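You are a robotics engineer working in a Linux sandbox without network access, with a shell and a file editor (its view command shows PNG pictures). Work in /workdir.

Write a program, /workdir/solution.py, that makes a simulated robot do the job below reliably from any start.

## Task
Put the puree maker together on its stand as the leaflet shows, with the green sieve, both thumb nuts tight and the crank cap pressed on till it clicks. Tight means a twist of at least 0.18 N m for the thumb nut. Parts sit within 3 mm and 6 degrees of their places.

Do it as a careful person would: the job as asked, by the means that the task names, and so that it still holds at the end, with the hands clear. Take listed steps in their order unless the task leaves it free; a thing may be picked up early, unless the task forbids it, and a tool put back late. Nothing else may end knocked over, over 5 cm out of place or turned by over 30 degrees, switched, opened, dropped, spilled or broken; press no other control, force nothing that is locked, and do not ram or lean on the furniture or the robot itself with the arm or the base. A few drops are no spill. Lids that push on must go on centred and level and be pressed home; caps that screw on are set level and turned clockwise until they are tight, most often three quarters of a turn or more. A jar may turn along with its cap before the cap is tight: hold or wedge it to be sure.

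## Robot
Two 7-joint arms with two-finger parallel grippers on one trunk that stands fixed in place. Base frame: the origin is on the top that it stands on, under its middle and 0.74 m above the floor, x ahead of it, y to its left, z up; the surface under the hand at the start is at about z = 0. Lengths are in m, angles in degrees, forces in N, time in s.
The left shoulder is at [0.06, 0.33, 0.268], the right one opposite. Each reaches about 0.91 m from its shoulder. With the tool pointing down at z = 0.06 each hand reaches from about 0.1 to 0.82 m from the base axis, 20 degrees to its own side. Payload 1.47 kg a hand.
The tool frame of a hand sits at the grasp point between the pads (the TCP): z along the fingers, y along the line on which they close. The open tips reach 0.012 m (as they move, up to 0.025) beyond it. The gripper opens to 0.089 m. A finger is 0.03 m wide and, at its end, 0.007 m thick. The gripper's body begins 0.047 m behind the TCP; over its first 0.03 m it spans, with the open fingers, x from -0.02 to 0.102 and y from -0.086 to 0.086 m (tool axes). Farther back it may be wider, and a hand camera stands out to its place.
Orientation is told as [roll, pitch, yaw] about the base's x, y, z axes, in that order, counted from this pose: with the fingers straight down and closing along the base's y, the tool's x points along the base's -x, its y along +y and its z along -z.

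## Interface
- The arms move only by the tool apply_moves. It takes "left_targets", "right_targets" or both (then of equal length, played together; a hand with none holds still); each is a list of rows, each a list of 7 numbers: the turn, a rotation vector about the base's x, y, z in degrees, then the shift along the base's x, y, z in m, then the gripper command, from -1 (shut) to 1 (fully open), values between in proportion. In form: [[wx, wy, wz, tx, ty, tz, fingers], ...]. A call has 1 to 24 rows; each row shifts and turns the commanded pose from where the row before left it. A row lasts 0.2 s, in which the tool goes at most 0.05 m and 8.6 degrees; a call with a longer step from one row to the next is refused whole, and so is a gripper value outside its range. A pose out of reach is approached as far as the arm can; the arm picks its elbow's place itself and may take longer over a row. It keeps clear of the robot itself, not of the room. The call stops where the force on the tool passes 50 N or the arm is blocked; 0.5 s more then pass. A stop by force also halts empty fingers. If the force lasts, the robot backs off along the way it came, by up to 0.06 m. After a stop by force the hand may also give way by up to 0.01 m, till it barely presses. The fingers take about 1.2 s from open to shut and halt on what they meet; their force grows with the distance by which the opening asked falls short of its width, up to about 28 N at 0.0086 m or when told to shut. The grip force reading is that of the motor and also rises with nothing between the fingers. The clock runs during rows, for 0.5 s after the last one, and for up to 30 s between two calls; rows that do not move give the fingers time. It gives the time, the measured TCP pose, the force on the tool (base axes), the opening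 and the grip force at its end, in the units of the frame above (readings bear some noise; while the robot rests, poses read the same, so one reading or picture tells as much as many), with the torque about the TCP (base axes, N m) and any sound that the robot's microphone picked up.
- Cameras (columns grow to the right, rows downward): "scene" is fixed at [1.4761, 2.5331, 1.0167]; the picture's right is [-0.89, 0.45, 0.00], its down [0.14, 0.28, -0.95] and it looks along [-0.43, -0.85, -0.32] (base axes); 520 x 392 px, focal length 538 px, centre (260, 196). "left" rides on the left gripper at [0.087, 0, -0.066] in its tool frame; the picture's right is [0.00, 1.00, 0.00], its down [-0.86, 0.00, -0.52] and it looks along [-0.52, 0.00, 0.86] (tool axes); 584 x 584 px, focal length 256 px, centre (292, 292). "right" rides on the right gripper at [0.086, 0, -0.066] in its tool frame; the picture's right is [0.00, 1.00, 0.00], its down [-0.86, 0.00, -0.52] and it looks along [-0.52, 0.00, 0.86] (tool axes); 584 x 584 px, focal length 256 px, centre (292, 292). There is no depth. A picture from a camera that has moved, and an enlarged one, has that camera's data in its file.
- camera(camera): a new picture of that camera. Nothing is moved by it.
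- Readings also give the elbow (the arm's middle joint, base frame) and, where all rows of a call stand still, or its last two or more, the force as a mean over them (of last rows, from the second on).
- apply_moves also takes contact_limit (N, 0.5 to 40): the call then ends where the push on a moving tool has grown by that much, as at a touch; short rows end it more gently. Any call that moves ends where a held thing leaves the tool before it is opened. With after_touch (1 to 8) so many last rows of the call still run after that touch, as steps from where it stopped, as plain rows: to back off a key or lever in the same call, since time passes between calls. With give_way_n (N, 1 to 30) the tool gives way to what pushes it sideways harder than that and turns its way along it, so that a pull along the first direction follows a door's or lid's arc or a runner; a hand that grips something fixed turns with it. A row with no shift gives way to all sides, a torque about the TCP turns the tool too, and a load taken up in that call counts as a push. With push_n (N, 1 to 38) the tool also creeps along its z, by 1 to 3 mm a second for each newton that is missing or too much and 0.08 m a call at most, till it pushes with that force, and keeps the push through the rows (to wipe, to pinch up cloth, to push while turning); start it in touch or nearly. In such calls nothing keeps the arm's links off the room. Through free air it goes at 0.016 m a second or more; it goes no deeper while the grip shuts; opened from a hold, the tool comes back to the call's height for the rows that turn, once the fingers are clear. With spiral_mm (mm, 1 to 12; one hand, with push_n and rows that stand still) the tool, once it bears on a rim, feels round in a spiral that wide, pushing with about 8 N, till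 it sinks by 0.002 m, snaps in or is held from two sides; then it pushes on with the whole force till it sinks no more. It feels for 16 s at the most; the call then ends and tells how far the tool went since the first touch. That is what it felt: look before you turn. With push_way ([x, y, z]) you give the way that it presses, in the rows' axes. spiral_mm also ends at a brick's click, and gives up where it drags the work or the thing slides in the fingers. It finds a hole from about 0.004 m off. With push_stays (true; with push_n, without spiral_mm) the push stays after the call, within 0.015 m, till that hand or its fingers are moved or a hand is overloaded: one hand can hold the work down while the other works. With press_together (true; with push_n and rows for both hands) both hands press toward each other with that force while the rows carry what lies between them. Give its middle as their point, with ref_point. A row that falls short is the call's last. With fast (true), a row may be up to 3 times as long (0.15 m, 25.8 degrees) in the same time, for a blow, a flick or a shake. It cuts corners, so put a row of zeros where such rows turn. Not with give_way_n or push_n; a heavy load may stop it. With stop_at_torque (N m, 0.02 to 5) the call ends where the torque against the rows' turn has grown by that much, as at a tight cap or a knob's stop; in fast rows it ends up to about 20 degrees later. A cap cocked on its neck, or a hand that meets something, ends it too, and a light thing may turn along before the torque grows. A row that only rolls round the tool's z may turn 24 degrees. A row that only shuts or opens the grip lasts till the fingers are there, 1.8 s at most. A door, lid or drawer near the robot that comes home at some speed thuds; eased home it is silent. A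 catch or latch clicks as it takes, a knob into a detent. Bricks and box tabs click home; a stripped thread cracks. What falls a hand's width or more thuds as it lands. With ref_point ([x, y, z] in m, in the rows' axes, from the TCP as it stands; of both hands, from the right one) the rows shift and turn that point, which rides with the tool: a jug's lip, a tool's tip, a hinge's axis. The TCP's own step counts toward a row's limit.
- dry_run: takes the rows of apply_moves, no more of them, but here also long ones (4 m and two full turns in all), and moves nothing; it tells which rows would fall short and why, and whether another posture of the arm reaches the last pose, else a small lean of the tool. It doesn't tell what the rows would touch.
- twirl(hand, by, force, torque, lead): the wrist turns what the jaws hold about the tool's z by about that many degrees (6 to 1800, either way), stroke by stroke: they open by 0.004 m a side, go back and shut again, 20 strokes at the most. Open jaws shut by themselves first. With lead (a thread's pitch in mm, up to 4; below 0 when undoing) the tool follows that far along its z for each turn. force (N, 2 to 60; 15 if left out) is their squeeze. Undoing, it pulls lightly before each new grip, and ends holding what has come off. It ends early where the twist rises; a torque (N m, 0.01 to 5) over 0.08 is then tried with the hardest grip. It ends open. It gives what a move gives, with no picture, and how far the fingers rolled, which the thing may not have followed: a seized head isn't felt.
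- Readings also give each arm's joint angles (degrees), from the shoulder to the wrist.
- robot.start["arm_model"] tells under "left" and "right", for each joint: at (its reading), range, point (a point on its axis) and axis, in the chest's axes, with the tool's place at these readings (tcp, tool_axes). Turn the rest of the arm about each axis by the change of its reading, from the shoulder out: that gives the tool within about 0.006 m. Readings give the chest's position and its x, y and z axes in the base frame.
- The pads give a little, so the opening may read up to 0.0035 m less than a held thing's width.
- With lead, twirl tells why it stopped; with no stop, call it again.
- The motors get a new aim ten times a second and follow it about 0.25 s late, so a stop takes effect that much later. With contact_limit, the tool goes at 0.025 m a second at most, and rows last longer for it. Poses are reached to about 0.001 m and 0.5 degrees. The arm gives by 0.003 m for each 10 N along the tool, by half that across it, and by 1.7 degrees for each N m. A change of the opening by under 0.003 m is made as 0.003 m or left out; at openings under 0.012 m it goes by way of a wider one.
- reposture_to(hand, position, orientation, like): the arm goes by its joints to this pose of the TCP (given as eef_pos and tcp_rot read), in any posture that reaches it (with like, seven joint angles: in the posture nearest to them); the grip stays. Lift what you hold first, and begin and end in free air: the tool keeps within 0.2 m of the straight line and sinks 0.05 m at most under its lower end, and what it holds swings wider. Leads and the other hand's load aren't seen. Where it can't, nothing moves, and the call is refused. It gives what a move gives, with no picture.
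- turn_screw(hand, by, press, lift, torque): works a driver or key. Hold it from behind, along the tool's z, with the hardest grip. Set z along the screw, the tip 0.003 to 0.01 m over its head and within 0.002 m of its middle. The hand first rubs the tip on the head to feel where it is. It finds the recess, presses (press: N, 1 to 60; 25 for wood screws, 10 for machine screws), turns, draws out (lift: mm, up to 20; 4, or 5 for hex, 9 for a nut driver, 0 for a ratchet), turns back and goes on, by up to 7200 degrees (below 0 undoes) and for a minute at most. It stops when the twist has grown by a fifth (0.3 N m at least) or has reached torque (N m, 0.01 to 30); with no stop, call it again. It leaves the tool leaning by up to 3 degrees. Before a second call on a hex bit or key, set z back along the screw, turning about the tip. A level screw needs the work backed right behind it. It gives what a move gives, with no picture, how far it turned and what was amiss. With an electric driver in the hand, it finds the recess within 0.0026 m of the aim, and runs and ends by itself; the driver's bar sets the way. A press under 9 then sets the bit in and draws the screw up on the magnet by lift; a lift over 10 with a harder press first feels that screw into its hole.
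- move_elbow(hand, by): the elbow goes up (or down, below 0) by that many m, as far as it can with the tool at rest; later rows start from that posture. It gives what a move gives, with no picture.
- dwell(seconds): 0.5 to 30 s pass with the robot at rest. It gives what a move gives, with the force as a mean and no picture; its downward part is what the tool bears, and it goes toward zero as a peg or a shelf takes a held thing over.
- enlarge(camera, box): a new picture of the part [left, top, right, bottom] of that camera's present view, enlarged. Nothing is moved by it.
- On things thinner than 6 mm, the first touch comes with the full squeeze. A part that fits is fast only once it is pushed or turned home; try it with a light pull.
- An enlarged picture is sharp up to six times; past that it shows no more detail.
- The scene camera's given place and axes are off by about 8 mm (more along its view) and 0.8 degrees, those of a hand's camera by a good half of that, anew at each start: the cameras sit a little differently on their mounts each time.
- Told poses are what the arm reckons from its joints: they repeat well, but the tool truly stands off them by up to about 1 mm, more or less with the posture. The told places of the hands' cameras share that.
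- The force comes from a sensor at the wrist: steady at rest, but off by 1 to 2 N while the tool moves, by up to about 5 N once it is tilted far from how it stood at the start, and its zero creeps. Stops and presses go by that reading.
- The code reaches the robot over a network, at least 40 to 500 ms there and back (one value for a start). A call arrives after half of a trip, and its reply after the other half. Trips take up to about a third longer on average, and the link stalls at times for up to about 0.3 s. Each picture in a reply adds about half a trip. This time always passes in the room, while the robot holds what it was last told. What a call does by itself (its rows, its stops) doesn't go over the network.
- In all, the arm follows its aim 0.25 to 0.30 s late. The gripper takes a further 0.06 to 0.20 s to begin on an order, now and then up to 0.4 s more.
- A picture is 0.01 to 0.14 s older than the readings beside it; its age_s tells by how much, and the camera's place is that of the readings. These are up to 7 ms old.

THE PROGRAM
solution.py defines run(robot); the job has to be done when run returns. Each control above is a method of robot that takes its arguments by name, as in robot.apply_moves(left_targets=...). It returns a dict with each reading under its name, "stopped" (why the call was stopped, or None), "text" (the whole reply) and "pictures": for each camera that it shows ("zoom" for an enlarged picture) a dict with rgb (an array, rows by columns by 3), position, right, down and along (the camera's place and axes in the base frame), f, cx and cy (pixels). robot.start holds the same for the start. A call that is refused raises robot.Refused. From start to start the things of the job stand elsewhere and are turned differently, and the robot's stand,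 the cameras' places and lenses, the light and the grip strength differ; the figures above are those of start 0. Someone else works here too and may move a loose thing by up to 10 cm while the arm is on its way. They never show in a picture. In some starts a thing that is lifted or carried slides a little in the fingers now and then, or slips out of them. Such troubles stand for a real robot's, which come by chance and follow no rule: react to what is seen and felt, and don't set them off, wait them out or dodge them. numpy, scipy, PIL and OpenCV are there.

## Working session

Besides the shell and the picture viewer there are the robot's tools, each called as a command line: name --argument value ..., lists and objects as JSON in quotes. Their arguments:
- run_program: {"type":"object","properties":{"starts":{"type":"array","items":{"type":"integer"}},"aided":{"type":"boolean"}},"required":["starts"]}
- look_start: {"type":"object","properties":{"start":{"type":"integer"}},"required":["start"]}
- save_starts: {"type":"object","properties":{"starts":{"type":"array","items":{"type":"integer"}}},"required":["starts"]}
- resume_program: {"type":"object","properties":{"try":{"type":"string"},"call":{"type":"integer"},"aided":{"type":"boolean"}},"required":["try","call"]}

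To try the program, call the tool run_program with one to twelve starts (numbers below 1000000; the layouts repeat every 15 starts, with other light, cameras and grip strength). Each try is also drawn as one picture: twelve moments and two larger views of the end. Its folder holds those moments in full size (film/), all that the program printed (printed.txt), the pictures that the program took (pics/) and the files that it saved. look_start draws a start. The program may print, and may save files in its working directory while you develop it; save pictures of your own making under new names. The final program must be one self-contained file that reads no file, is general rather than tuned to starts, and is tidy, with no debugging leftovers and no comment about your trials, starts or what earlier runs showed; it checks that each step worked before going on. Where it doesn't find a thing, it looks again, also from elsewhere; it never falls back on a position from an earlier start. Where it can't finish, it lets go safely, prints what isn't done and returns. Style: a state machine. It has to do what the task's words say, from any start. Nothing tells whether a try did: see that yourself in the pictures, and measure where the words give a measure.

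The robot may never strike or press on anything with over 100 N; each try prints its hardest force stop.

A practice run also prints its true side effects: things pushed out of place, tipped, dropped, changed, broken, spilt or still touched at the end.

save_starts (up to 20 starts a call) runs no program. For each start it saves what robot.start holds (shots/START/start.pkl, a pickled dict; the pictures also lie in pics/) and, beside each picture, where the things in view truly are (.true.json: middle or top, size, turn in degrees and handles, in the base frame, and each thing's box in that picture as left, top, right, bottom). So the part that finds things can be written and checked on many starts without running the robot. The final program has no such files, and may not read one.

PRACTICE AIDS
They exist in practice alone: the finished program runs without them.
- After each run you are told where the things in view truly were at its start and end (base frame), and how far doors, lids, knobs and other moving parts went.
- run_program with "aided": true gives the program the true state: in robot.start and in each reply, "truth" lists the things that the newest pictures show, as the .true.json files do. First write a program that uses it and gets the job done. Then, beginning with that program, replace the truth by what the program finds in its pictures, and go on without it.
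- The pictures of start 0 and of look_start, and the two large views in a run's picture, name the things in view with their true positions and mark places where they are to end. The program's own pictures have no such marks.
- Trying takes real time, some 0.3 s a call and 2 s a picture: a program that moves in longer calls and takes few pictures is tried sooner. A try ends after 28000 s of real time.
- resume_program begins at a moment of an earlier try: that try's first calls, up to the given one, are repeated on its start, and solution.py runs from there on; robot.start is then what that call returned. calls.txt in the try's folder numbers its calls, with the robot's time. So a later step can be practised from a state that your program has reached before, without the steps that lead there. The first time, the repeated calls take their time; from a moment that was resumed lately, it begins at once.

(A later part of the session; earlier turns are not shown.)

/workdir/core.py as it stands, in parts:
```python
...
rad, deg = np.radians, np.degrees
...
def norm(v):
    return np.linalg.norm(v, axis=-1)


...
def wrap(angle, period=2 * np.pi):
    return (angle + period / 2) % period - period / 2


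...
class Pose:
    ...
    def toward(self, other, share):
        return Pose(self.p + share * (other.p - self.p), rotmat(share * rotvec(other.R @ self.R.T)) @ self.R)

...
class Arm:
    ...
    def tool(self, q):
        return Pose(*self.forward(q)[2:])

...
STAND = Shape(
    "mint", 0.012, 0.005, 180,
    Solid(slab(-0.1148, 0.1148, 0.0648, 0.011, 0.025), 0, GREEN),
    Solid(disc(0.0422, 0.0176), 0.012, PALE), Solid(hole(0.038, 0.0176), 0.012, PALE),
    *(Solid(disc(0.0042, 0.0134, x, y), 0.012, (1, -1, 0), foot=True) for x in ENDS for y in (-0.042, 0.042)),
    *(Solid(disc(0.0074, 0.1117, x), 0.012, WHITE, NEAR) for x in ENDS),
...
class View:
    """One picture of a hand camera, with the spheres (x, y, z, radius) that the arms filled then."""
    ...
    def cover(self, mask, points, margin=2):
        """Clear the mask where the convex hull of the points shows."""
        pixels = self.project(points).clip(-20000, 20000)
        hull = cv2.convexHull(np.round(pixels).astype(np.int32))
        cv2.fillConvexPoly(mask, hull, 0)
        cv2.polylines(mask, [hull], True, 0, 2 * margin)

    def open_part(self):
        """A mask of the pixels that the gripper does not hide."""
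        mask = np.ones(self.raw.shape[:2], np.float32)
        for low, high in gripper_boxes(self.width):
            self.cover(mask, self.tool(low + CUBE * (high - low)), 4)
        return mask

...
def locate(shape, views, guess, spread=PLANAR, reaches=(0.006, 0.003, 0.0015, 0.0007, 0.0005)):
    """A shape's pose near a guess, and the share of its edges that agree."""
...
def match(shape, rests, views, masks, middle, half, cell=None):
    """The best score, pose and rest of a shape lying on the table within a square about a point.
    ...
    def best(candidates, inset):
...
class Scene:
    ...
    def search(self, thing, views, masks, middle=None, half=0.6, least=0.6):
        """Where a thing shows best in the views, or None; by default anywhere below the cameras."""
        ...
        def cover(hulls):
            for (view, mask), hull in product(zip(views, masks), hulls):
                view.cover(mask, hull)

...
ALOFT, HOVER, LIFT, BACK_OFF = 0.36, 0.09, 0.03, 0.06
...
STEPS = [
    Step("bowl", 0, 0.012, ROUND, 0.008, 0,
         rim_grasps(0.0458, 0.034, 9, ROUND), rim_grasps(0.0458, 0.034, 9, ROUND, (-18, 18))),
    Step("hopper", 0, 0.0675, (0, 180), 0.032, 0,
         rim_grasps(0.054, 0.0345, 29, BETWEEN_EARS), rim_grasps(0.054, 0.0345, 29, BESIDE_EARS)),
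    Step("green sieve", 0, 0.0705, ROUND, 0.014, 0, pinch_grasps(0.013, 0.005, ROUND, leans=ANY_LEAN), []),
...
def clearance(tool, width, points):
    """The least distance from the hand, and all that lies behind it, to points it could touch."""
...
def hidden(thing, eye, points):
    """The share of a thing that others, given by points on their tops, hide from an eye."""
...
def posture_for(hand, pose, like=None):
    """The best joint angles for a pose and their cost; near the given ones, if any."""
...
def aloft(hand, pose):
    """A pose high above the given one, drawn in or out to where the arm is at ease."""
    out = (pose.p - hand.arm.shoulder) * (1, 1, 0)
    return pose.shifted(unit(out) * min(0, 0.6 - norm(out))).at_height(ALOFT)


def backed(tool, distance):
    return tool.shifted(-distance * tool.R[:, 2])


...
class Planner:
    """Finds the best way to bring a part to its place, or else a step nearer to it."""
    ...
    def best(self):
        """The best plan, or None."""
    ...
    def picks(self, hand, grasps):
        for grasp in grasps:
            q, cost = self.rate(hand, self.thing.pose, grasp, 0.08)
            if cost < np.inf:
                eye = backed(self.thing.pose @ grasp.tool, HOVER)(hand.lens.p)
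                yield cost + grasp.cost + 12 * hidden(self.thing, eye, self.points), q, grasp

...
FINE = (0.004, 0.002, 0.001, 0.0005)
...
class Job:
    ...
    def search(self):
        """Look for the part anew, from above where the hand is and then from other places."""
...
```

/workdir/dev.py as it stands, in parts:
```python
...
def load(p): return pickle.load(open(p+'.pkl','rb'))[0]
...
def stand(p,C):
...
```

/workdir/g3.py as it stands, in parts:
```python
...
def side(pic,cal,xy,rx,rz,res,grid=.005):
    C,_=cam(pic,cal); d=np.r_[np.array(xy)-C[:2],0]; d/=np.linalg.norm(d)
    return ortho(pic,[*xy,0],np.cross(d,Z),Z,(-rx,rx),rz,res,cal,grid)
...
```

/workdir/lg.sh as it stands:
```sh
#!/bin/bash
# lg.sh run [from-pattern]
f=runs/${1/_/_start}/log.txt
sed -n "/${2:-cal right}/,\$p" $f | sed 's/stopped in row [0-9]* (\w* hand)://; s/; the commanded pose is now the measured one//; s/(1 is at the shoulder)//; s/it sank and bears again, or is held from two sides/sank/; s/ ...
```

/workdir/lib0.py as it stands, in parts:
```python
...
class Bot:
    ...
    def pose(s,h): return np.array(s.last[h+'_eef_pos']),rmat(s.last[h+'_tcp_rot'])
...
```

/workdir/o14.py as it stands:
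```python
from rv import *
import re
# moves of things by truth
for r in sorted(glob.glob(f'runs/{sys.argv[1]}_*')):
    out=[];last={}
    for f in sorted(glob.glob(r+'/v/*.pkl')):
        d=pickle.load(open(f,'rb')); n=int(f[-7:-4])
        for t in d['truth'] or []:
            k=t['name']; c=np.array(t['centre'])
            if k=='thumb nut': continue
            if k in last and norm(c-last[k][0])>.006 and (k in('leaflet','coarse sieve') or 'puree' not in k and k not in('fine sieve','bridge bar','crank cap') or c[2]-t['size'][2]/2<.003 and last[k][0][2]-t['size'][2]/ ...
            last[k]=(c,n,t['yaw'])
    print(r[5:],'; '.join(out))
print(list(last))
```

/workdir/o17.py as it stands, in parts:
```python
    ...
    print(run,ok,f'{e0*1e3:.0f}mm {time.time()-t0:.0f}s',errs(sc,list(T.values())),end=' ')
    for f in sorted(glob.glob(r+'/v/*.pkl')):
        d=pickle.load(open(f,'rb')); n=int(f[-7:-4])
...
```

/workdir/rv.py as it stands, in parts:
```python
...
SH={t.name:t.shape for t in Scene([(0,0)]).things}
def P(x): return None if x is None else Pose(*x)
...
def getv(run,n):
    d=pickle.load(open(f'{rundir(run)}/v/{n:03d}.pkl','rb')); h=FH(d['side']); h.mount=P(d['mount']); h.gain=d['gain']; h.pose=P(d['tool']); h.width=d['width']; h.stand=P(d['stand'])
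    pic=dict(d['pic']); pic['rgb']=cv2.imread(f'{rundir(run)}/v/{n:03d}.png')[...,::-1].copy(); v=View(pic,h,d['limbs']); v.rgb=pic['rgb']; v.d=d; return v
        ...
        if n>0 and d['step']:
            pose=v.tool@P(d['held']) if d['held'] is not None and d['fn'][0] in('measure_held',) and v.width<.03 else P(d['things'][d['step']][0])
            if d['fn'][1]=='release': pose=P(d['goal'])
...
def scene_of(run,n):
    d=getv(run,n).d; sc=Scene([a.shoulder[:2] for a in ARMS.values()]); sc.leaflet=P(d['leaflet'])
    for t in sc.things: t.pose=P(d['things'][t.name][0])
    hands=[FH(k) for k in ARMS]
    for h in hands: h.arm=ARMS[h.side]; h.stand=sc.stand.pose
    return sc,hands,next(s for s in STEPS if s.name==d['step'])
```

```bash
cd /workdir && python3 dl.py 016; python3 o14.py 016 | grep -oE '^016_start[0-9]+|(leaflet|crock|sieve) v[^;]*'| tr '\n' ' '
```

```text
016_start0 FAIL shun pick shun pick REFUSED reposture_to REFUSED reposture_to shun pick REFUSED reposture_to REFUSED reposture_to shun pick REFUSED reposture_to REFUSED reposture_to shun pick REFUSED reposture_to REFUSED reposture_to shun pick REFUSED reposture_to REFUSED reposture_to shun pick REFUSED reposture_to REFUSED reposture_to shun pick shun pick 
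  paddle@38: ex42 0.72 0 shun pick shun pick 
  first@59: ex63 0.88 180 L->90 ex67 0.92 180 L->90 ex71 0.89 90 R->0 - ex76 0.78 0 shun pick 
  second@92: ex96 0.84 180 L->90 ex100 0.90 90 L->0 ex104 0.92 0 
  crank@113: ex117 0.85 90 ex121 0.83 90 ex125 0.84 90 ex129 0.83 90 ex133 0.83 90 ex137 0.82 90 ex141 0.81 90 ex145 0.82 90 ex149 0.85 90 ex153 0.82 90 ex157 0.85 90 ex161 0.83 90
016_start14 FAIL !!@30 apply_moves (left hand): the held thing left the tool; the commanded pose is now ex34 0.98 0 shun pick 
  paddle@46: ex50 0.50 111 - - - - - - - - - - - - - - - - -
016_start2 OK 
  paddle@35: ex39 0.81 0 
  first@64: ex68 0.91 180 L->90 ex72 0.95 180 L->90 ex76 0.81 90 R->0 REFUSED reposture_to ex80 0.94 0 
  second@89: ex93 0.95 0 
  crank@102: ex106 0.92 0 shun pick shun pick 
  crank cap@123: ex127 0.93 0 put back
016_start5 OK 
  second@17: ex21 0.85 0 
  paddle@48: ex52 0.69 0 
  first@67: - ex72 0.95 180 R->180 ex76 0.90 180 L->90 ex80 0.90 90 R->0 REFUSED reposture_to ex84 0.92 0 shun pick 
  crank@100: REFUSED reposture_to REFUSED reposture_to REFUSED reposture_to REFUSED reposture_to REFUSED reposture_to ex102 0.98 0 1views REFUSED reposture_to REFUSED reposture_to shun pick REFUSED reposture_to REFUSED reposture_to shun pick REFUSED reposture_to REFUSED reposture_to REFUSED reposture_to shun pick 
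  crank cap@111: ex115 0.91 0
016_start7 OK shun pick shun pick blocked [-0.14 
  first@21: ex25 0.91 0 REFUSED reposture_to REFUSED reposture_to shun pick 
  paddle@52: ex56 0.78 0 
  second@77: ex81 0.94 0 
  crank@90: ex94 0.87 90 R->0 ex98 0.92 0 
  crank cap@107: ex111 0.94 0
016_start9 FAIL shun pick shun pick 
  crank@19: ex23 0.90 0 shun pick shun pick - - - - - - - - - - - ex60 0.08 0(TRUE ((0.31, 0.2, 0.11), 9, -135.0)) - - - - - - - - - - - - - - - - -
016_start0 016_start14 016_start2 016_start5 016_start7 016_start9 
```

```bash
cd /workdir && ./lg.sh 016_9 'HOPPER' | grep -v 'search None' | head -40; python3 sm.py 016 | cut -c1-900
```

```text
256s c158 v38 HOPPER right cost 1.1  0 [21 58 26 67 8 55 0] [1 26 53 121 13 33 10] ()
259s c162 v39   hover [0.45 0.10] -0.29 0.89
264s c165 v40   down [0.09 0.54] -0.10 0.84
267s c168 v41   held 0.0040 0.93 [-0.58 -1.4 -0.61] [0.63 -1.6 -1.7] 4
271s c170 v41   carried True 0.03 [16 -18 -19 -6 16 17 -3]
271s c171 v42   held 0.0040 0.95 [-0.04 -0.08 0.09] [0.01 -0.17 -0.14] 4
274s c173 v42   touch [-0.33 1.4 24.5] [-0.40 0.70 -0.30]
280s c174 v42    * apply_moves  sank {'the right': [0.0005, 0.0013, -0.0188]}
281s c175 v42   SPIRAL [1.1 3.1 1.8] [0.00 -0.30 3.3]
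284s c178 v43   check [-1.6 0.82 -0.47] [-0.11 -0.05 -0.34] 0.16
287s c181 v44   check [-4.2 -2.8 -0.59] [-0.37 -0.83 -2.8] 0.59
291s c184 v45   check [-2.8 0.70 -0.47] [-0.13 0.00 -0.90] 0.28
351s c211 v57   search [0.39 0.12 0.00]
370s c220 v60   EXAMINE 3 0.08 0 0 [0.37 0.14 0.00] 46.5
370s c220 v60   TRUTH (((0.31, 0.20, 0.11), 9, -135.0))
474s c262 v77 end
== 016_0 FAIL bowl@19 apply_moves  {'the left tool went since the first touch': [-0.0014, 0.0033, 0.0]}; bowl@19 sp; hopper@25 sp -9mm; paddle@33 shun pick x2; paddle@34 REFUSED reposture_to it found no way there; nothing moved x2; paddle@34 shun pick; paddle@34 REFUSED reposture_to it found no way there; nothing moved x2; paddle@34 shun pick; paddle@34 REFUSED reposture_to it found no way there; nothing moved x2; paddle@34 shun pick; paddle@34 REFUSED reposture_to it found no way there; nothing moved x2; paddle@34 shun pick; paddle@34 REFUSED reposture_to it found no way there; nothing moved x2; paddle@34 shun pick; paddle@34 REFUSED reposture_to it found no way there; nothing moved x2; paddle@34 shun pick x2; paddle@38 LOST [0.20 0.25 0.13] 0.0602; paddle@39 search [0.21 0.26 -0.00]; paddle@43 shun pick x2; first@59 down [0.15 -1.9] 4.7 0.38; first@59 LOST [0.30 0.0542 0.11] 0.0602; fi
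== 016_2 OK paddle@35 LOST [0.26 0.0219 0.13] 0.0601; paddle@36 search [0.26 0.03 -0.00]; bar@54 down [0.00 0.00] 0.00 0.00; bar@55 mv bridge bar; first@64 apply_moves  {'heard': 'thud'}; first@64 LOST [0.35 0.0489 0.13] 0.0601; first@65 search [0.42 0.04 0.0162] x3; first@76 REFUSED reposture_to it found no way there; nothing moved; first@77 search [0.18 0.02 -0.00]; second@89 LOST [0.28 -0.16 0.12] 0.0601; second@90 search [0.28 -0.16 -0.00]; second@98 sp; crank@102 LOST [0.14 0.15 0.14] 0.0605; crank@103 search [0.21 0.21 0.0000]; crank@107 shun pick x2; cap@123 LOST [0.40 0.0985 0.0976] 0.0601; cap@124 search [0.40 0.09 0.0115]; cap@131 carried False 0.03; cap@131 put back
== 016_5 OK second@17 LOST [0.31 0.32 0.0936] 0.0600; second@18 search [0.31 0.32 0.0162]; bowl@31 held 0.97 -3.3 0.03 -0.66 0.69 0.16 -0.9; paddle@48 apply_moves  {'heard': 'thud'}; paddle@48 LOST [0.24 0.0340 0.16] 0.0597; paddle@49 search [0.14 0.09 -0.0000]; bar@63 sp; first@67 LOST [0.44 0.18 0.12] 0.0600; first@68 search None; first@69 search [0.43 0.05 0.0162] x3; first@80 REFUSED reposture_to it found no way there; nothing moved; first@81 search [0.15 -0.04 0.0143]; first@89 sp; crank@97 shun pick; crank@100 LOST [0.0987 0.11 0.12] 0.0600; crank@101 search [0.09 0.08 -0.00]; crank@101 REFUSED reposture_to it found no way there; nothing moved x7; crank@102 shun pick; crank@102 REFUSED reposture_to it found no way there; nothing moved x2; crank@102 shun pick; crank@108 REFUSED reposture_to it found no way there; nothing moved x3; crank@108 shun pick; cap@111 LOST [0.34 0.0852 0.098
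== 016_7 OK first@15 shun pick x2; first@18 blocked [-0.14 5.9 -15.6] [0.27 -0.41 -2.4] [0.60 -0.80 0.50]; first@21 LOST [0.24 -0.26 0.0959] 0.0601; first@22 search [0.24 -0.26 0.0162]; first@31 REFUSED reposture_to it found no way there; nothing moved x2; first@31 shun pick; bowl@35 held 0.63 -3.9 -0.94 1.2 0.56 -1.4 -0.68; bowl@36 sp -2mm; hopper@42 sp -9mm; paddle@52 apply_moves  {'heard': 'thud'}; paddle@52 LOST [0.23 -0.41 0.16] 0.0605; paddle@53 search [0.22 -0.42 -0.0000]; bar@67 sp; first@73 sp; second@77 LOST [0.37 -0.35 0.12] 0.0601; second@78 search [0.36 -0.34 0.0143]; second@86 sp; crank@90 LOST [0.32 -0.45 0.0992] 0.0601; crank@91 search [0.24 -0.45 0.0120] x2; cap@107 LOST [0.43 -0.23 0.11] 0.0601; cap@108 search [0.45 -0.38 0.0115]
== 016_9 FAIL crank@15 shun pick x2; crank@19 LOST [0.20 0.24 0.12] 0.0598; crank@20 search [0.16 0.20 -0.00]; crank@24 shun pick x2; hopper@42 sp; hopper@43 check -1.6 0.82 -0.47 0.16 x3; hopper@46 search None x11; hopper@57 search [0.39 0.12 0.00]; hopper@61 search None x17
== 016_14 FAIL sieve@30 apply_moves stopped in row 14 (left hand): the held thing left the tool; the commanded pose is now the measu; sieve@30 carried False 0.03; sieve@30 LOST [0.38 0.36 0.11] 0.00; sieve@31 search [0.40 0.39 -0.00]; paddle@42 hover [0.00 0.00] 0.00 0.00; paddle@42 shun pick; paddle@43 mv paddle; paddle@46 LOST [0.14 -0.0917 0.13] 0.0600; paddle@47 search [0.06 -0.16 0.03]; paddle@49 reposture right 2 0.28 [48.0 -54.0 1.00 136.0 0.00 98.0 48.0] [89.0 -8; paddle@51 search None; paddle@51 reposture right 2 0.28 [90.0 -87.0 1.00 139.0 2.0 127.0 141.0] [-40.0 ; paddle@52 search None x16
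```

```bash
cd /workdir && cat > o21.py <<'E'
import sys,glob,re
want=sys.argv[2]
for f in sorted(sum([glob.glob(f'runs/{r}_*/log.txt') for r in sys.argv[1].split(',')],[])):
    step='';out=[]
    for l in open(f):
        t=l.split(None,3)[3] if len(l.split())>3 else ''
        m=re.match(r'([A-Z ]+) (left|right) cost (\S+) (\S*)',t)
        if m: step=m[1] if m[4] not in('aside','FALLEN') else ''; side=m[2][0]
        if re.search(want,step) and t.split()[0] in('touch','SPIRAL','check','press','again'): out.append((side+' ' if not out else '')+(t.split()[0][0]+' '+re.search(r'\[.*?\]',t)[0]+(' '+t.split()[-1] if t.startswith('check') else '')))
        if re.search(want,step) and 'first touch' in t: out.append('('+re.search(r'\[.*?\]',t[t.index('{'):])[0]+')')
    if out and (len(sys.argv)<4 or any(o[0]=='S' for o in out)): print(f.split('/')[1].replace('_start','_'),' '.join(out))
E
python3 o21.py 011,012,014,015,016 HOPPER
```

```text
011_15 l t [-0.19 0.71 -0.22] c [0.15 0.01 0.16] 0.78
011_16 r t [0.11 0.38 0.19] c [-0.25 -0.58 0.00] 0.50 t [0.31 -2.2 27.4] ([-0.0005, -0.0004, -0.0091]) S [-0.49 -2.7 -11.1] c [-0.27 0.68 0.31] 0.77
011_17 l t [-0.24 0.17 -1.2] c [0.31 0.06 0.53] 0.77
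011_18 l t [-0.26 -0.05 28.4] ([-0.0005, 0.0003, -0.009]) S [-0.46 0.05 -9.8] c [-0.12 -0.23 0.31] 0.83
011_19 l t [0.47 -0.40 -1.5] c [-0.59 -0.47 0.19] 0.72
011_23 l t [-0.14 -0.48 -0.26] c [-0.09 -0.22 -0.04] 0.83
012_20 l t [0.34 0.38 -1.3] c [0.18 0.15 0.24] 0.84
012_21 l t [0.46 -0.28 -0.48] c [-0.25 0.14 0.13] 0.79
012_22 r t [-3.3 0.66 17.2] ([-0.0003, -0.0003, -0.009]) S [-3.6 0.16 -9.6] c [0.17 1.0 0.26] 0.80
012_24 l t [-0.12 0.62 -1.1] c [0.65 -0.01 0.33] 0.81
012_25 r t [-1.7 0.14 -0.76] c [-1.3 0.39 0.29] 0.79
012_26 l t [-0.60 0.87 -1.4] c [0.03 0.96 0.39] 0.81
012_27 r t [0.90 0.05 -1.1] c [1.5 0.47 0.30] 0.76
012_28 l t [-0.78 0.82 22.7] ([-0.001, 0.0025, -0.0054]) S [-1.7 3.3 -5.3] c [0.78 1.0 0.27] 0.80
012_29 l t [-0.33 0.01 -0.37] c [0.48 0.30 0.22] 0.79
012_33 l t [0.53 0.20 0.95] c [-0.10 0.38 0.24] 0.67
014_13 l t [-0.53 -1.2 28.1] ([-0.0001, 0.0005, -0.0032]) S [-0.73 -0.67 -3.5] c [0.18 0.16 0.09] 0.87
014_2 l t [0.99 0.67 0.10] c [-0.95 0.32 0.21] 0.82
015_13 l t [0.96 0.07 2.7] ([0.001, 0.0002, -0.0091]) S [1.8 0.07 -8.2] c [-0.24 0.42 -0.01] 0.91
015_2 l t [-0.33 0.23 -0.17] c [0.00 -0.56 0.39] 0.84
016_0 l t [0.32 0.22 28.9] ([-0.0017, 0.001, -0.0365]) S [-0.98 1.1 -8.9] c [-0.56 0.63 0.24] 0.79
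016_14 l t [-0.12 0.07 -0.15] c [0.43 0.38 0.04] 0.85
016_2 l t [-0.53 -0.06 -0.65] c [0.61 0.08 -0.10] 0.85
016_5 l t [0.33 0.32 -1.5] c [-0.18 0.26 0.11] 0.89
016_7 r t [0.54 -0.09 27.8] ([0.0011, -0.0011, -0.0338]) S [1.1 -1.5 -9.2] c [-0.25 0.59 0.20] 0.79
016_9 r t [-0.33 1.4 24.5] ([0.0005, 0.0013, -0.0188]) S [1.1 3.1 1.8] c [-1.6 0.82 -0.47] 0.16 c [-4.2 -2.8 -0.59] 0.59 c [-2.8 0.70 -0.47] 0.28
```

```bash
cd /workdir && python3 rv.py 016_9 42 43 44 45
```

```text
(no output)
```

View /workdir/tmp/a.png

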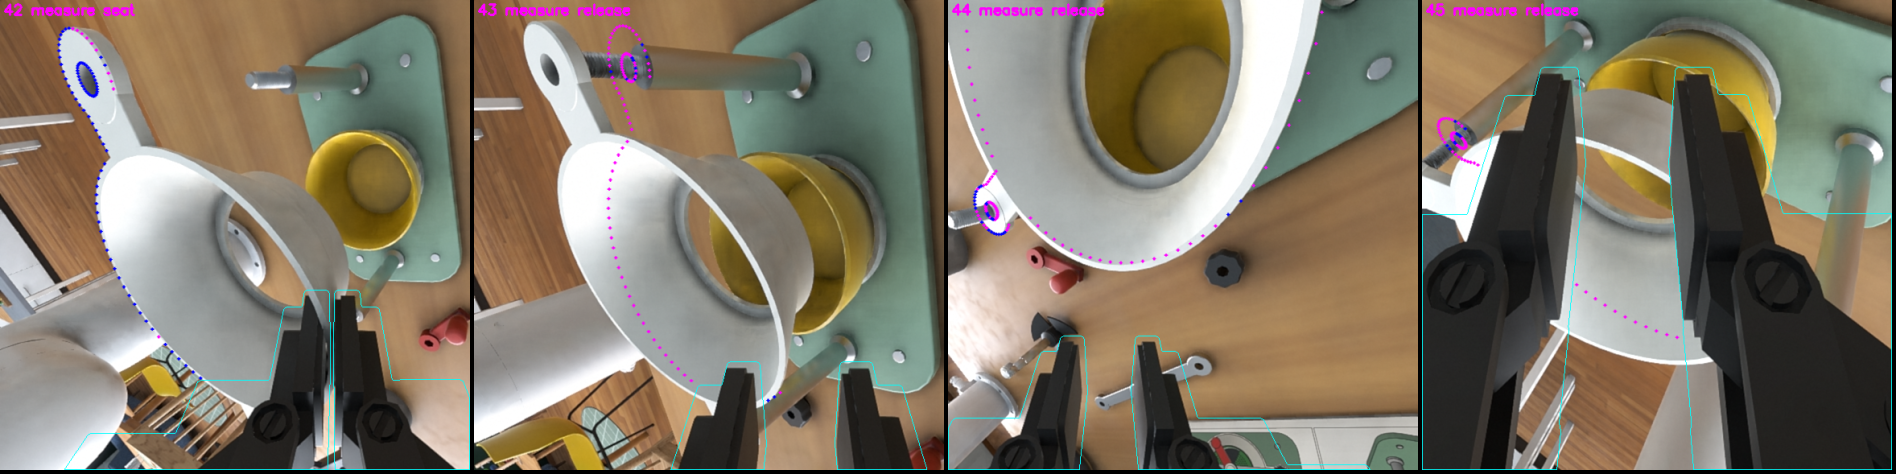

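```bash
cd /workdir && python3 o21.py 011,012,014,015,016 'BAR' x; cat > o22.py <<'E'
from rv import *
import re
np.set_printoptions(precision=1)
# stand fit in the view taken at the top of the descent vs. the later check
for r in sorted(glob.glob('runs/01[2456]_*')):
    run=r[5:].replace('_start','_'); D={int(f[-7:-4]):pickle.load(open(f,'rb')) for f in sorted(glob.glob(r+'/v/*.pkl'))}
    for n,d in D.items():
        if d['fn']==['measure_held','seat'] and d['step']==sys.argv[1] and d['goal'][0][2]>.01 and D.get(n+1,{}).get('fn',[0,0])[1]=='release':
            v=getv(run,n); w=getv(run,n+1); st=v.hand.stand; sh=SH[d['step']]; goal=P(d['goal'])
            m0=View.open_part(v); things=[(SH[k],P(p[0])) for k,p in d['things'].items() if p[0] is not None and k!='stand' and k!=d['step']]+[(sh,v.tool@P(d['held']))]
            for s,p in things:
                for so in s.solids: v.cover(m0,p(so.corners))
            v.open_part=lambda:m0.copy()
            f,q=locate(STAND,[v],st,(.001,.001,1e-6,1e-6,1e-6,.005),(.003,.0015,.001))
            c,qc=locate(sh,[w],goal,(0.002, 0.002, 0.001, 0.01, 0.01, 0.05),FINE)
            t=[l for l in open(r+'/log.txt') if f' v{n} ' in l and 'touch [' in l][0]
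            print(run,v.hand.side[0],'stand',(f.p-st.p)[:2]*1e3,f'{deg(f.yaw-st.yaw):.2f} q{q:.2f}','check',(c.p-goal.p)[:2]*1e3,f'{deg(wrap(c.yaw-goal.yaw)):.2f} q{qc:.2f}',re.search(r'\[.*?\]',t)[0])
E
python3 o22.py hopper
```

```text
011_16 r t [0.09 -1.2 23.4] ([0.0011, -0.001, -0.0009]) S [1.7 -1.7 -0.69] c [-0.36 0.09 0.95] 0.64
011_17 l t [-0.23 -0.31 24.3] ([-0.0008, 0.001, -0.0237]) S [-0.73 0.69 0.78] c [-0.85 -0.63 0.51] 0.55
011_18 r t [0.41 0.63 45.6] ([0.0006, 0.0018, -0.0006]) S [0.51 3.8 2.1] c [-1.0 0.34 0.78] 0.47
011_19 r t [-0.97 0.97 23.4] ([-0.0011, -0.0001, -0.0021]) S [-1.7 1.2 -2.2] c [0.18 -0.08 0.25] 0.38
012_22 r t [0.85 0.09 -0.12] t [0.04 -0.89 24.7] ([-0.0015, -0.0008, -0.0239]) S [-0.96 -1.3 0.37] c [-0.10 0.71 0.95] 0.65
012_25 l t [0.14 -0.38 24.2] ([-0.001, 0.0005, -0.0235]) S [0.04 -0.48 0.23] c [0.04 0.39 1.7] 0.49
012_26 r t [2.3 -1.2 24.3] ([-0.0001, -0.0012, -0.0221]) S [2.2 -2.0 0.38] c [0.27 -0.22 0.59] 0.53
012_33 r t [-0.63 0.57 24.6] ([-0.0006, 0.0018, -0.0011]) S [-1.0 3.3 -0.08] c [-0.25 0.19 -0.02] 0.65
016_5 l t [0.29 -0.11 15.9] ([-0.001, 0.002, -0.0005]) S [-0.01 1.7 -0.60] c [-0.06 -0.67 0.78] 0.51
016_7 r t [1.2 -1.6 12.1] ([0.0, -0.0016, -0.0015]) S [2.1 -2.9 -1.1] c [-0.14 -0.13 0.87] 0.52
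012_20 l stand [-0.  -0.1] 0.11 q0.71 check [-0.  -0.2] -0.11 q0.84 [0.34 0.38 -1.3]
012_21 l stand [ 0.2 -0.2] -0.04 q0.79 check [ 0.1 -0.3] -0.35 q0.79 [0.46 -0.28 -0.48]
012_22 r stand [-0.6 -0.4] 0.00 q0.44 check [-0.8 -0.6] -0.21 q0.80 [-3.3 0.66 17.2]
012_24 l stand [ 0.3 -0.1] 0.12 q0.67 check [-0.5 -0.5] 0.07 q0.81 [-0.12 0.62 -1.1]
012_25 r stand [0.1 0.3] -0.06 q0.64 check [1.2 0.6] -0.10 q0.79 [-1.7 0.14 -0.76]
012_26 l stand [ 0.2 -0.6] 0.03 q0.72 check [ 0.7 -0.7] 0.09 q0.81 [-0.60 0.87 -1.4]
012_27 r stand [-0.4 -0.1] 0.02 q0.66 check [-1.4  0.7] -0.02 q0.76 [0.90 0.05 -1.1]
012_28 l stand [-0.2 -0.3] 0.01 q0.82 check [-1.   0.8] -0.57 q0.80 [-0.78 0.82 22.7]
012_29 l stand [-0.2 -0.8] 0.05 q0.66 check [-0.1 -0.6] -0.08 q0.79 [-0.33 0.01 -0.37]
012_33 l stand [ 0.2 -0.2] -0.02 q0.62 check [-0.4 -0.1] 0.18 q0.67 [0.53 0.20 0.95]
014_13 l stand [ 0.5 -0.3] 0.08 q0.80 check [-0.2  0.2] -0.56 q0.87 [-0.53 -1.2 28.1]
014_2 l stand [ 0.2 -0.1] 0.07 q0.73 check [0.9 0.4] 0.28 q0.82 [0.99 0.67 0.10]
015_13 l stand [ 0.2 -0.1] 0.14 q0.82 check [-0.4 -0.2] -0.21 q0.91 [0.96 0.07 2.7]
015_2 l stand [ 0.4 -0.2] 0.03 q0.74 check [-0.4  0.4] 0.19 q0.84 [-0.33 0.23 -0.17]
016_0 l stand [-0.2 -0. ] 0.20 q0.66 check [-0.8  0. ] 0.19 q0.79 [0.32 0.22 28.9]
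016_14 l stand [ 0.4 -0.2] -0.02 q0.82 check [-0.  -0.6] 0.08 q0.85 [-0.12 0.07 -0.15]
016_2 l stand [0.2 0.1] 0.09 q0.70 check [-0.4 -0.5] 0.31 q0.85 [-0.53 -0.06 -0.65]
016_5 l stand [-0.2 -0.3] -0.05 q0.69 check [ 0.3 -0.1] 0.04 q0.89 [0.33 0.32 -1.5]
016_7 r stand [ 0.4 -0.5] -0.15 q0.67 check [-0.2 -0.6] -0.31 q0.79 [0.54 -0.09 27.8]
016_9 r stand [-0.5  0.3] 0.07 q0.86 check [-1.7 -0.5] -0.34 q0.16 [-0.33 1.4 24.5]
```

```bash
cd /workdir && cat > o23.py <<'E'
import sys,glob,re,numpy as np
R={}
for f in sorted(sum([glob.glob(f'runs/{r}_*/log.txt') for r in sys.argv[1].split(',')],[])):
    step=''
    for l in open(f):
        t=l.split(None,3)[3] if len(l.split())>3 else ''
        m=re.match(r'([A-Z ]+) (left|right) cost (\S+) (\S*)',t)
        if m: step=m[1].replace('FIRST ','').replace('SECOND ',''); aside=m[4] in('aside','FALLEN'); sp=0
        x=[float(a) for a in re.findall(r'-?\d+\.?\d*',t)]; tag=f.split('/')[1].replace('_start','_')+':'+l.split()[2][1:]
        if t.startswith('check'): R.setdefault((step,'q'),[]).append((x[-1],tag)); R.setdefault((step,'d'),[]).append((np.linalg.norm(x[:3]),tag))
        if t.startswith('twirl'): tw=x[2]
        if t.startswith('check') and 'NUT' in step: R.setdefault((step,'z'),[]).append((tw,tag))
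        if t.startswith('press'): R.setdefault((step,'z'),[]).append((x[2],tag)); R.setdefault((step,'F'),[]).append((np.linalg.norm(x[3:6]),tag))
        if t.startswith('touch [') and not aside and x[2]<2: R.setdefault((step,'touch'),[]).append((x[2],tag))
        if t.startswith('SPIRAL'): R.setdefault((step,'spiral'),[]).append((x[2],tag))
for k,v in sorted(R.items()):
    v.sort(); print(k,len(v),' '.join(f'{a:.2f}' for a in np.percentile([a for a,_ in v],[10,50,90])),'| lo',*[f'{a:.2f}@{t}' for a,t in v[:2]],'| hi',*[f'{a:.1f}@{t}' for a,t in v[-2:]])
E
python3 o23.py 012,014,015,016
```

```text
('BOWL', 'd') 20 0.77 1.68 2.37 | lo 0.68@014_2:23 0.72@012_21:26 | hi 2.4@014_13:21 3.2@015_13:21
('BOWL', 'q') 20 0.93 1.00 1.00 | lo 0.88@012_33:20 0.93@012_25:20 | hi 1.0@016_7:37 1.0@016_9:37
('BOWL', 'spiral') 3 -2.22 -1.50 -0.91 | lo -2.40@016_7:36 -1.50@012_28:19 | hi -1.5@012_28:19 -0.8@016_0:19
('BOWL', 'touch') 17 -0.79 -0.10 0.25 | lo -1.10@012_22:28 -0.95@016_2:19 | hi 0.3@012_26:25 0.4@015_2:19
('BRIDGE BAR', 'd') 15 0.46 1.03 1.55 | lo 0.27@016_0:56 0.31@012_33:44 | hi 1.7@012_24:62 1.7@012_25:47
('BRIDGE BAR', 'q') 15 0.48 0.65 0.73 | lo 0.44@012_29:47 0.48@012_28:44 | hi 0.7@016_2:61 0.8@015_13:53
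('BRIDGE BAR', 'spiral') 6 -0.85 0.08 0.38 | lo -1.10@016_7:67 -0.60@016_5:63 | hi 0.4@012_22:76 0.4@012_26:54
('BRIDGE BAR', 'touch') 10 -0.20 0.60 1.31 | lo -0.25@012_20:44 -0.19@012_28:43 | hi 1.3@015_13:52 1.4@015_2:64
('CRANK', 'd') 10 0.43 0.91 1.36 | lo 0.41@012_28:62 0.43@012_21:73 | hi 1.2@012_24:86 3.1@016_7:104
('CRANK', 'q') 10 0.65 0.72 0.76 | lo 0.64@016_7:104 0.65@015_13:109 | hi 0.8@012_33:68 0.9@012_24:86
('CRANK', 'spiral') 2 -0.77 -0.47 -0.17 | lo -0.85@012_22:97 -0.10@012_24:85 | hi -0.8@012_22:97 -0.1@012_24:85
('CRANK', 'touch') 8 -0.96 -0.54 0.13 | lo -1.30@012_28:61 -0.82@016_2:119 | hi -0.2@016_7:103 0.8@012_21:72
('CRANK CAP', 'F') 19 1.56 9.59 32.68 | lo 0.85@012_33:73 1.06@012_28:67 | hi 33.7@015_13:125 34.1@016_7:116
('CRANK CAP', 'd') 9 0.81 1.26 1.46 | lo 0.52@016_2:140 0.88@016_5:127 | hi 1.5@012_21:79 1.5@016_7:117
('CRANK CAP', 'q') 9 0.63 1.00 1.00 | lo 0.62@016_5:127 0.63@012_26:91 | hi 1.0@015_13:126 1.0@016_2:140
('CRANK CAP', 'touch') 20 -3.51 -3.00 -2.49 | lo -3.60@012_26:87 -3.60@012_28:67 | hi -2.4@016_2:139 0.1@016_2:133
('CRANK CAP', 'z') 19 -8.58 1.70 2.00 | lo -9.70@012_33:73 -9.30@012_28:67 | hi 2.0@012_26:87 2.1@012_26:89
('GREEN SIEVE', 'd') 21 0.57 1.24 2.48 | lo 0.40@015_13:33 0.42@014_13:33 | hi 2.8@016_7:49 3.0@012_27:33
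('GREEN SIEVE', 'q') 21 0.15 0.68 1.00 | lo 0.00@012_27:32 0.00@012_27:33 | hi 1.0@012_28:32 1.0@012_33:32
('GREEN SIEVE', 'spiral') 1 -0.13 -0.13 -0.13 | lo -0.13@012_27:31 | hi -0.1@012_27:31
('GREEN SIEVE', 'touch') 18 -0.24 0.29 0.75 | lo -0.41@012_29:32 -0.28@012_28:31 | hi 0.8@014_13:32 0.9@016_7:48
('HOPPER', 'd') 22 0.33 0.71 1.83 | lo 0.26@014_13:27 0.31@012_21:32 | hi 2.9@016_9:45 5.1@016_9:44
('HOPPER', 'q') 22 0.60 0.80 0.87 | lo 0.16@016_9:43 0.28@016_9:45 | hi 0.9@016_5:39 0.9@015_13:27
('HOPPER', 'spiral') 7 -9.36 -8.20 -1.38 | lo -9.60@012_22:41 -9.20@016_7:42 | hi -3.5@014_13:26 1.8@016_9:42
('HOPPER', 'touch') 13 -1.38 -0.65 0.05 | lo -1.50@016_5:38 -1.40@012_26:36 | hi 0.1@014_2:28 0.9@012_33:25
('PADDLE', 'd') 15 0.80 1.45 2.01 | lo 0.60@012_29:41 0.74@012_25:39 | hi 2.0@016_2:45 2.3@016_7:62
('PADDLE', 'q') 15 0.38 0.50 0.64 | lo 0.34@012_33:38 0.38@012_29:41 | hi 0.6@012_22:64 0.7@012_25:39
('PADDLE', 'touch') 16 -0.08 0.32 0.90 | lo -0.49@012_28:37 -0.24@016_0:49 | hi 0.9@012_24:55 1.0@012_25:38
('THUMB NUT', 'd') 28 0.45 0.87 1.27 | lo 0.29@016_2:86 0.30@012_22:83 | hi 1.5@016_0:110 1.6@012_25:66
('THUMB NUT', 'q') 28 0.84 0.90 0.96 | lo 0.81@016_2:86 0.83@012_21:61 | hi 1.0@016_7:87 1.0@016_5:96
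('THUMB NUT', 'spiral') 19 -0.72 0.09 3.28 | lo -1.70@012_22:88 -1.10@015_13:68 | hi 10.0@012_26:60 12.7@012_26:61
('THUMB NUT', 'touch') 12 -0.26 0.12 0.68 | lo -1.10@012_21:60 -0.27@012_33:61 | hi 0.7@012_24:73 0.8@015_13:89
('THUMB NUT', 'z') 28 -3.43 0.39 2.29 | lo -4.20@012_25:60 -3.80@015_13:69 | hi 2.7@016_7:74 3.1@012_26:63
```

```bash
cd /workdir && grep -E 'cost|shun|REFUSED|dry|reposture' runs/016_start0/log.txt | sed -n '1,40p' | cut -d' ' -f2- | cut -c1-190
```

```text
c48 v15 BOWL left cost 0.19  0 [-5 -6 10 155 7 40 -75] [-39 -4 4 150 6 43 -70] ()
c73 v21 HOPPER left cost 0.42  0 [-40 32 22 106 10 65 130] [-47 6 7 127 9 74 105] ()
c98 v27 GREEN SIEVE left cost 1.6  0 [21 10 7 143 -3 27 15] [-31 -25 2 164 1 41 15] ()
c121 v33 PADDLE left cost 20.0  0 [19 -102 -76 181 -76 101 -155] [4 -35 -34 160 -24 53 -145] ()
c122 v33    * dry left hand would fall short: row 1, 2, 3, 4 (row 1: the arm would meet the robot's body; short by 0.084 m and 0.0 degrees; another posture of the arm reaches the
c122 v33   shun pick
c125 v34 PADDLE left cost 20.9  0 [19 -102 -76 181 -76 101 -110] [-31 -30 2 161 1 49 -120] ()
c126 v34    * dry left hand would fall short: row 2, 3 (row 2: the arm would meet the robot's body; short by 0.056 m and 0.0 degrees; another posture of the arm reaches the last 
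c126 v34   shun pick
c131 v34 REFUSED reposture_to it found no way there; nothing moved
c136 v34 REFUSED reposture_to it found no way there; nothing moved
c136 v34   shun pick
c137 v34 REFUSED reposture_to it found no way there; nothing moved
c142 v34 REFUSED reposture_to it found no way there; nothing moved
c142 v34   shun pick
c143 v34 REFUSED reposture_to it found no way there; nothing moved
c148 v34 REFUSED reposture_to it found no way there; nothing moved
c148 v34   shun pick
c149 v34 REFUSED reposture_to it found no way there; nothing moved
c154 v34 REFUSED reposture_to it found no way there; nothing moved
c154 v34   shun pick
c155 v34 REFUSED reposture_to it found no way there; nothing moved
c160 v34 REFUSED reposture_to it found no way there; nothing moved
c160 v34   shun pick
c161 v34 REFUSED reposture_to it found no way there; nothing moved
c166 v34 REFUSED reposture_to it found no way there; nothing moved
c166 v34   shun pick
c173 v35 PADDLE left cost 38.9  24 [-115 118 104 180 -87 140 -25] [-32 -20 20 152 -16 60 -50] ()
c174 v35    * dry left hand would fall short: row 2, 3 (row 2: the arm would meet the robot's body; short by 0.056 m and 0.0 degrees; another posture of the arm reaches the last 
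c174 v35   shun pick
c180 v36 PADDLE right cost 42.1  24 [75 28 3 114 -42 25 75] [30 22 30 113 17 38 -75] ()
c211 v43 PADDLE left cost 37.9  24 [63 -111 -74 181 -84 134 -25] [-32 -20 20 152 -16 60 -50] ()
c212 v43    * dry left hand would fall short: row 2 (row 2: the arm would meet the robot's body; short by 0.006 m and 0.0 degrees; another posture of the arm reaches the last pos
c212 v43   shun pick
c219 v44 PADDLE right cost 9.9  13 [59 35 15 100 6 42 -75] [55 20 8 110 9 41 -50] ()
c220 v44    * dry right hand would fall short: row 1, 2, 3, 4 (row 1: the arm would meet the other arm; short by 0.168 m and 0.0 degrees; no clear posture reaches the last pose f
c220 v44   shun pick
c227 v45 PADDLE left cost 10.7  13 [-89 -78 72 170 62 91 140] [-29 -26 10 157 -9 54 120] ()
c254 v51 BRIDGE BAR right cost 0.60  0 [45 -5 4 164 1 21 95] [68 20 -2 105 1 55 20] ()
c281 v57 FIRST THUMB NUT left cost 7.2 aside 13 [-48 11 -1 139 5 43 10] [-76 14 -1 134 5 45 10] ()
```

```bash
cd /workdir && grep missing runs/016_start0/log.txt; cat > o24.py <<'E'
from rv import *
np.set_printoptions(precision=0)
sc,hands,st=scene_of(sys.argv[1],int(sys.argv[2]))
if sys.argv[3:]: st=next(s for s in STEPS if s.name==sys.argv[3])
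pl=Planner(st,sc,hands); th=pl.thing; print(st.name,th.pose.p*1e3,sc.stand.pose.p*1e3)
for h in hands:
    for c,q,g in sorted(pl.picks(h,st.grasps+st.spare),key=lambda x:x[0])[:5]:
        t=th.pose@g.tool; hov=backed(t,HOVER); stg=aloft(h,hov); s,sc_=posture_for(h,stg,q)
        print(h.side[0],f'{c:.1f} lean{g.cost*10:.0f} post{posture_for(h,t)[1]:.1f} clr{clearance(t,g.opening,pl.points)*1e3:.0f} hid{hidden(th,hov(h.lens.p),pl.points):.1f} stage{sc_:.1f} way{min(clearance(hov.toward(stg,k),g.opening,pl.points) for k in np.linspace(0,1,8))*1e3:.0f}',deg(q),s is not None and deg(s))
p=pl.best(); print(p and (round(p.cost,1),p.hand.side,p.aside))
E
python3 o24.py 016_0 15 paddle; python3 o24.py 016_0 33
```

```text
67s c43 v14 missing () early ()
paddle [208. 256.  -0.] [309. 194.   0.]
l 2.4 lean24 post0.0 clr30 hid0.0 stage0.0 way35 [-26. -20.  -4. 166.   1.  58.   5.] [-31. -30.  -0. 122.   2. 112.   5.]
l 2.4 lean24 post0.0 clr33 hid0.0 stage0.0 way38 [-31. -20.   7. 166.   1.  58.  -5.] [-27. -30.   3. 122.  -1. 112.  -5.]
l 2.4 lean24 post0.0 clr22 hid0.0 stage0.0 way37 [-36. -21.   0. 167.   8.  58.  10.] [-34. -31.  -3. 123.   4. 112.  15.]
l 2.8 lean24 post0.3 clr21 hid0.0 stage0.0 way50 [-15. -26.   6. 171. -13.  56. -25.] [-15. -37.   9. 127.  -8. 110. -35.]
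l 2.8 lean24 post0.3 clr16 hid0.0 stage0.1 way47 [  -3.  -30.  -43.  169.  -11.   57. -145.] [  -8.  -39.  -25.  125.   -0.  110. -140.]
r 1.3 lean13 post0.0 clr26 hid0.0 stage2.3 way42 [63. 42. 12. 85.  4. 60. 60.] [ 65.  44.  10.  30.   5. 111.  65.]
r 1.3 lean13 post0.0 clr24 hid0.0 stage2.3 way45 [  63.   42.   12.   85.    4.   60. -120.] [  65.   44.   10.   30.    5.  111. -115.]
r 1.3 lean13 post0.0 clr43 hid0.0 stageinf way55 [  68.   44.    6.   80.    6.   65. -135.] False
r 1.3 lean13 post0.0 clr41 hid0.0 stageinf way61 [68. 44.  6. 80.  6. 65. 45.] False
r 1.3 lean13 post0.0 clr27 hid0.0 stage0.0 way46 [ 61.  31.  14. 107.   3.  33. -45.] [ 69.  14.   2.  81.   9.  76. -45.]
(np.float64(1.5), 'right', False)
paddle [213. 254.   0.] [309. 194.   0.]
l 18.9 lean0 post10.6 clr4 hid0.0 stage2.8 way6 [  19. -102.  -76.  181.  -76.  101. -155.] [  49.  -76.  -24.  134.  -26.  118. -145.]
l 19.9 lean0 post9.8 clr3 hid0.0 stage2.6 way5 [  19. -102.  -76.  181.  -76.  101. -110.] [  43.  -74.  -23.  135.  -24.  115. -105.]
r 21.2 lean0 post9.8 clr4 hid0.0 stage0.3 way6 [  76.   37.   -1.   94.    1.   49. -100.] [  76.   30.   -2.   55.    1.   96. -100.]
r 23.3 lean0 post9.8 clr3 hid0.0 stage0.3 way5 [ 76.  37.  -1.  94.   1.  49. -55.] [ 76.  30.  -2.  55.   1.  96. -55.]
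r 30.0 lean13 post15.5 clr7 hid0.0 stageinf way17 [ 77.  47.   1.  73.  -6.  72. -20.] False
r 32.2 lean13 post16.8 clr7 hid0.0 stageinf way17 [ 77.  47.   1.  73.  -6.  72. 160.] False
r 40.1 lean24 post19.3 clr3 hid0.0 stage11.6 way3 [ 72.  30.   9. 109. -44.  35. -90.] [  40.   15.   55.   89.  -35.   76. -105.]
(np.float64(20.0), 'left', False)
```

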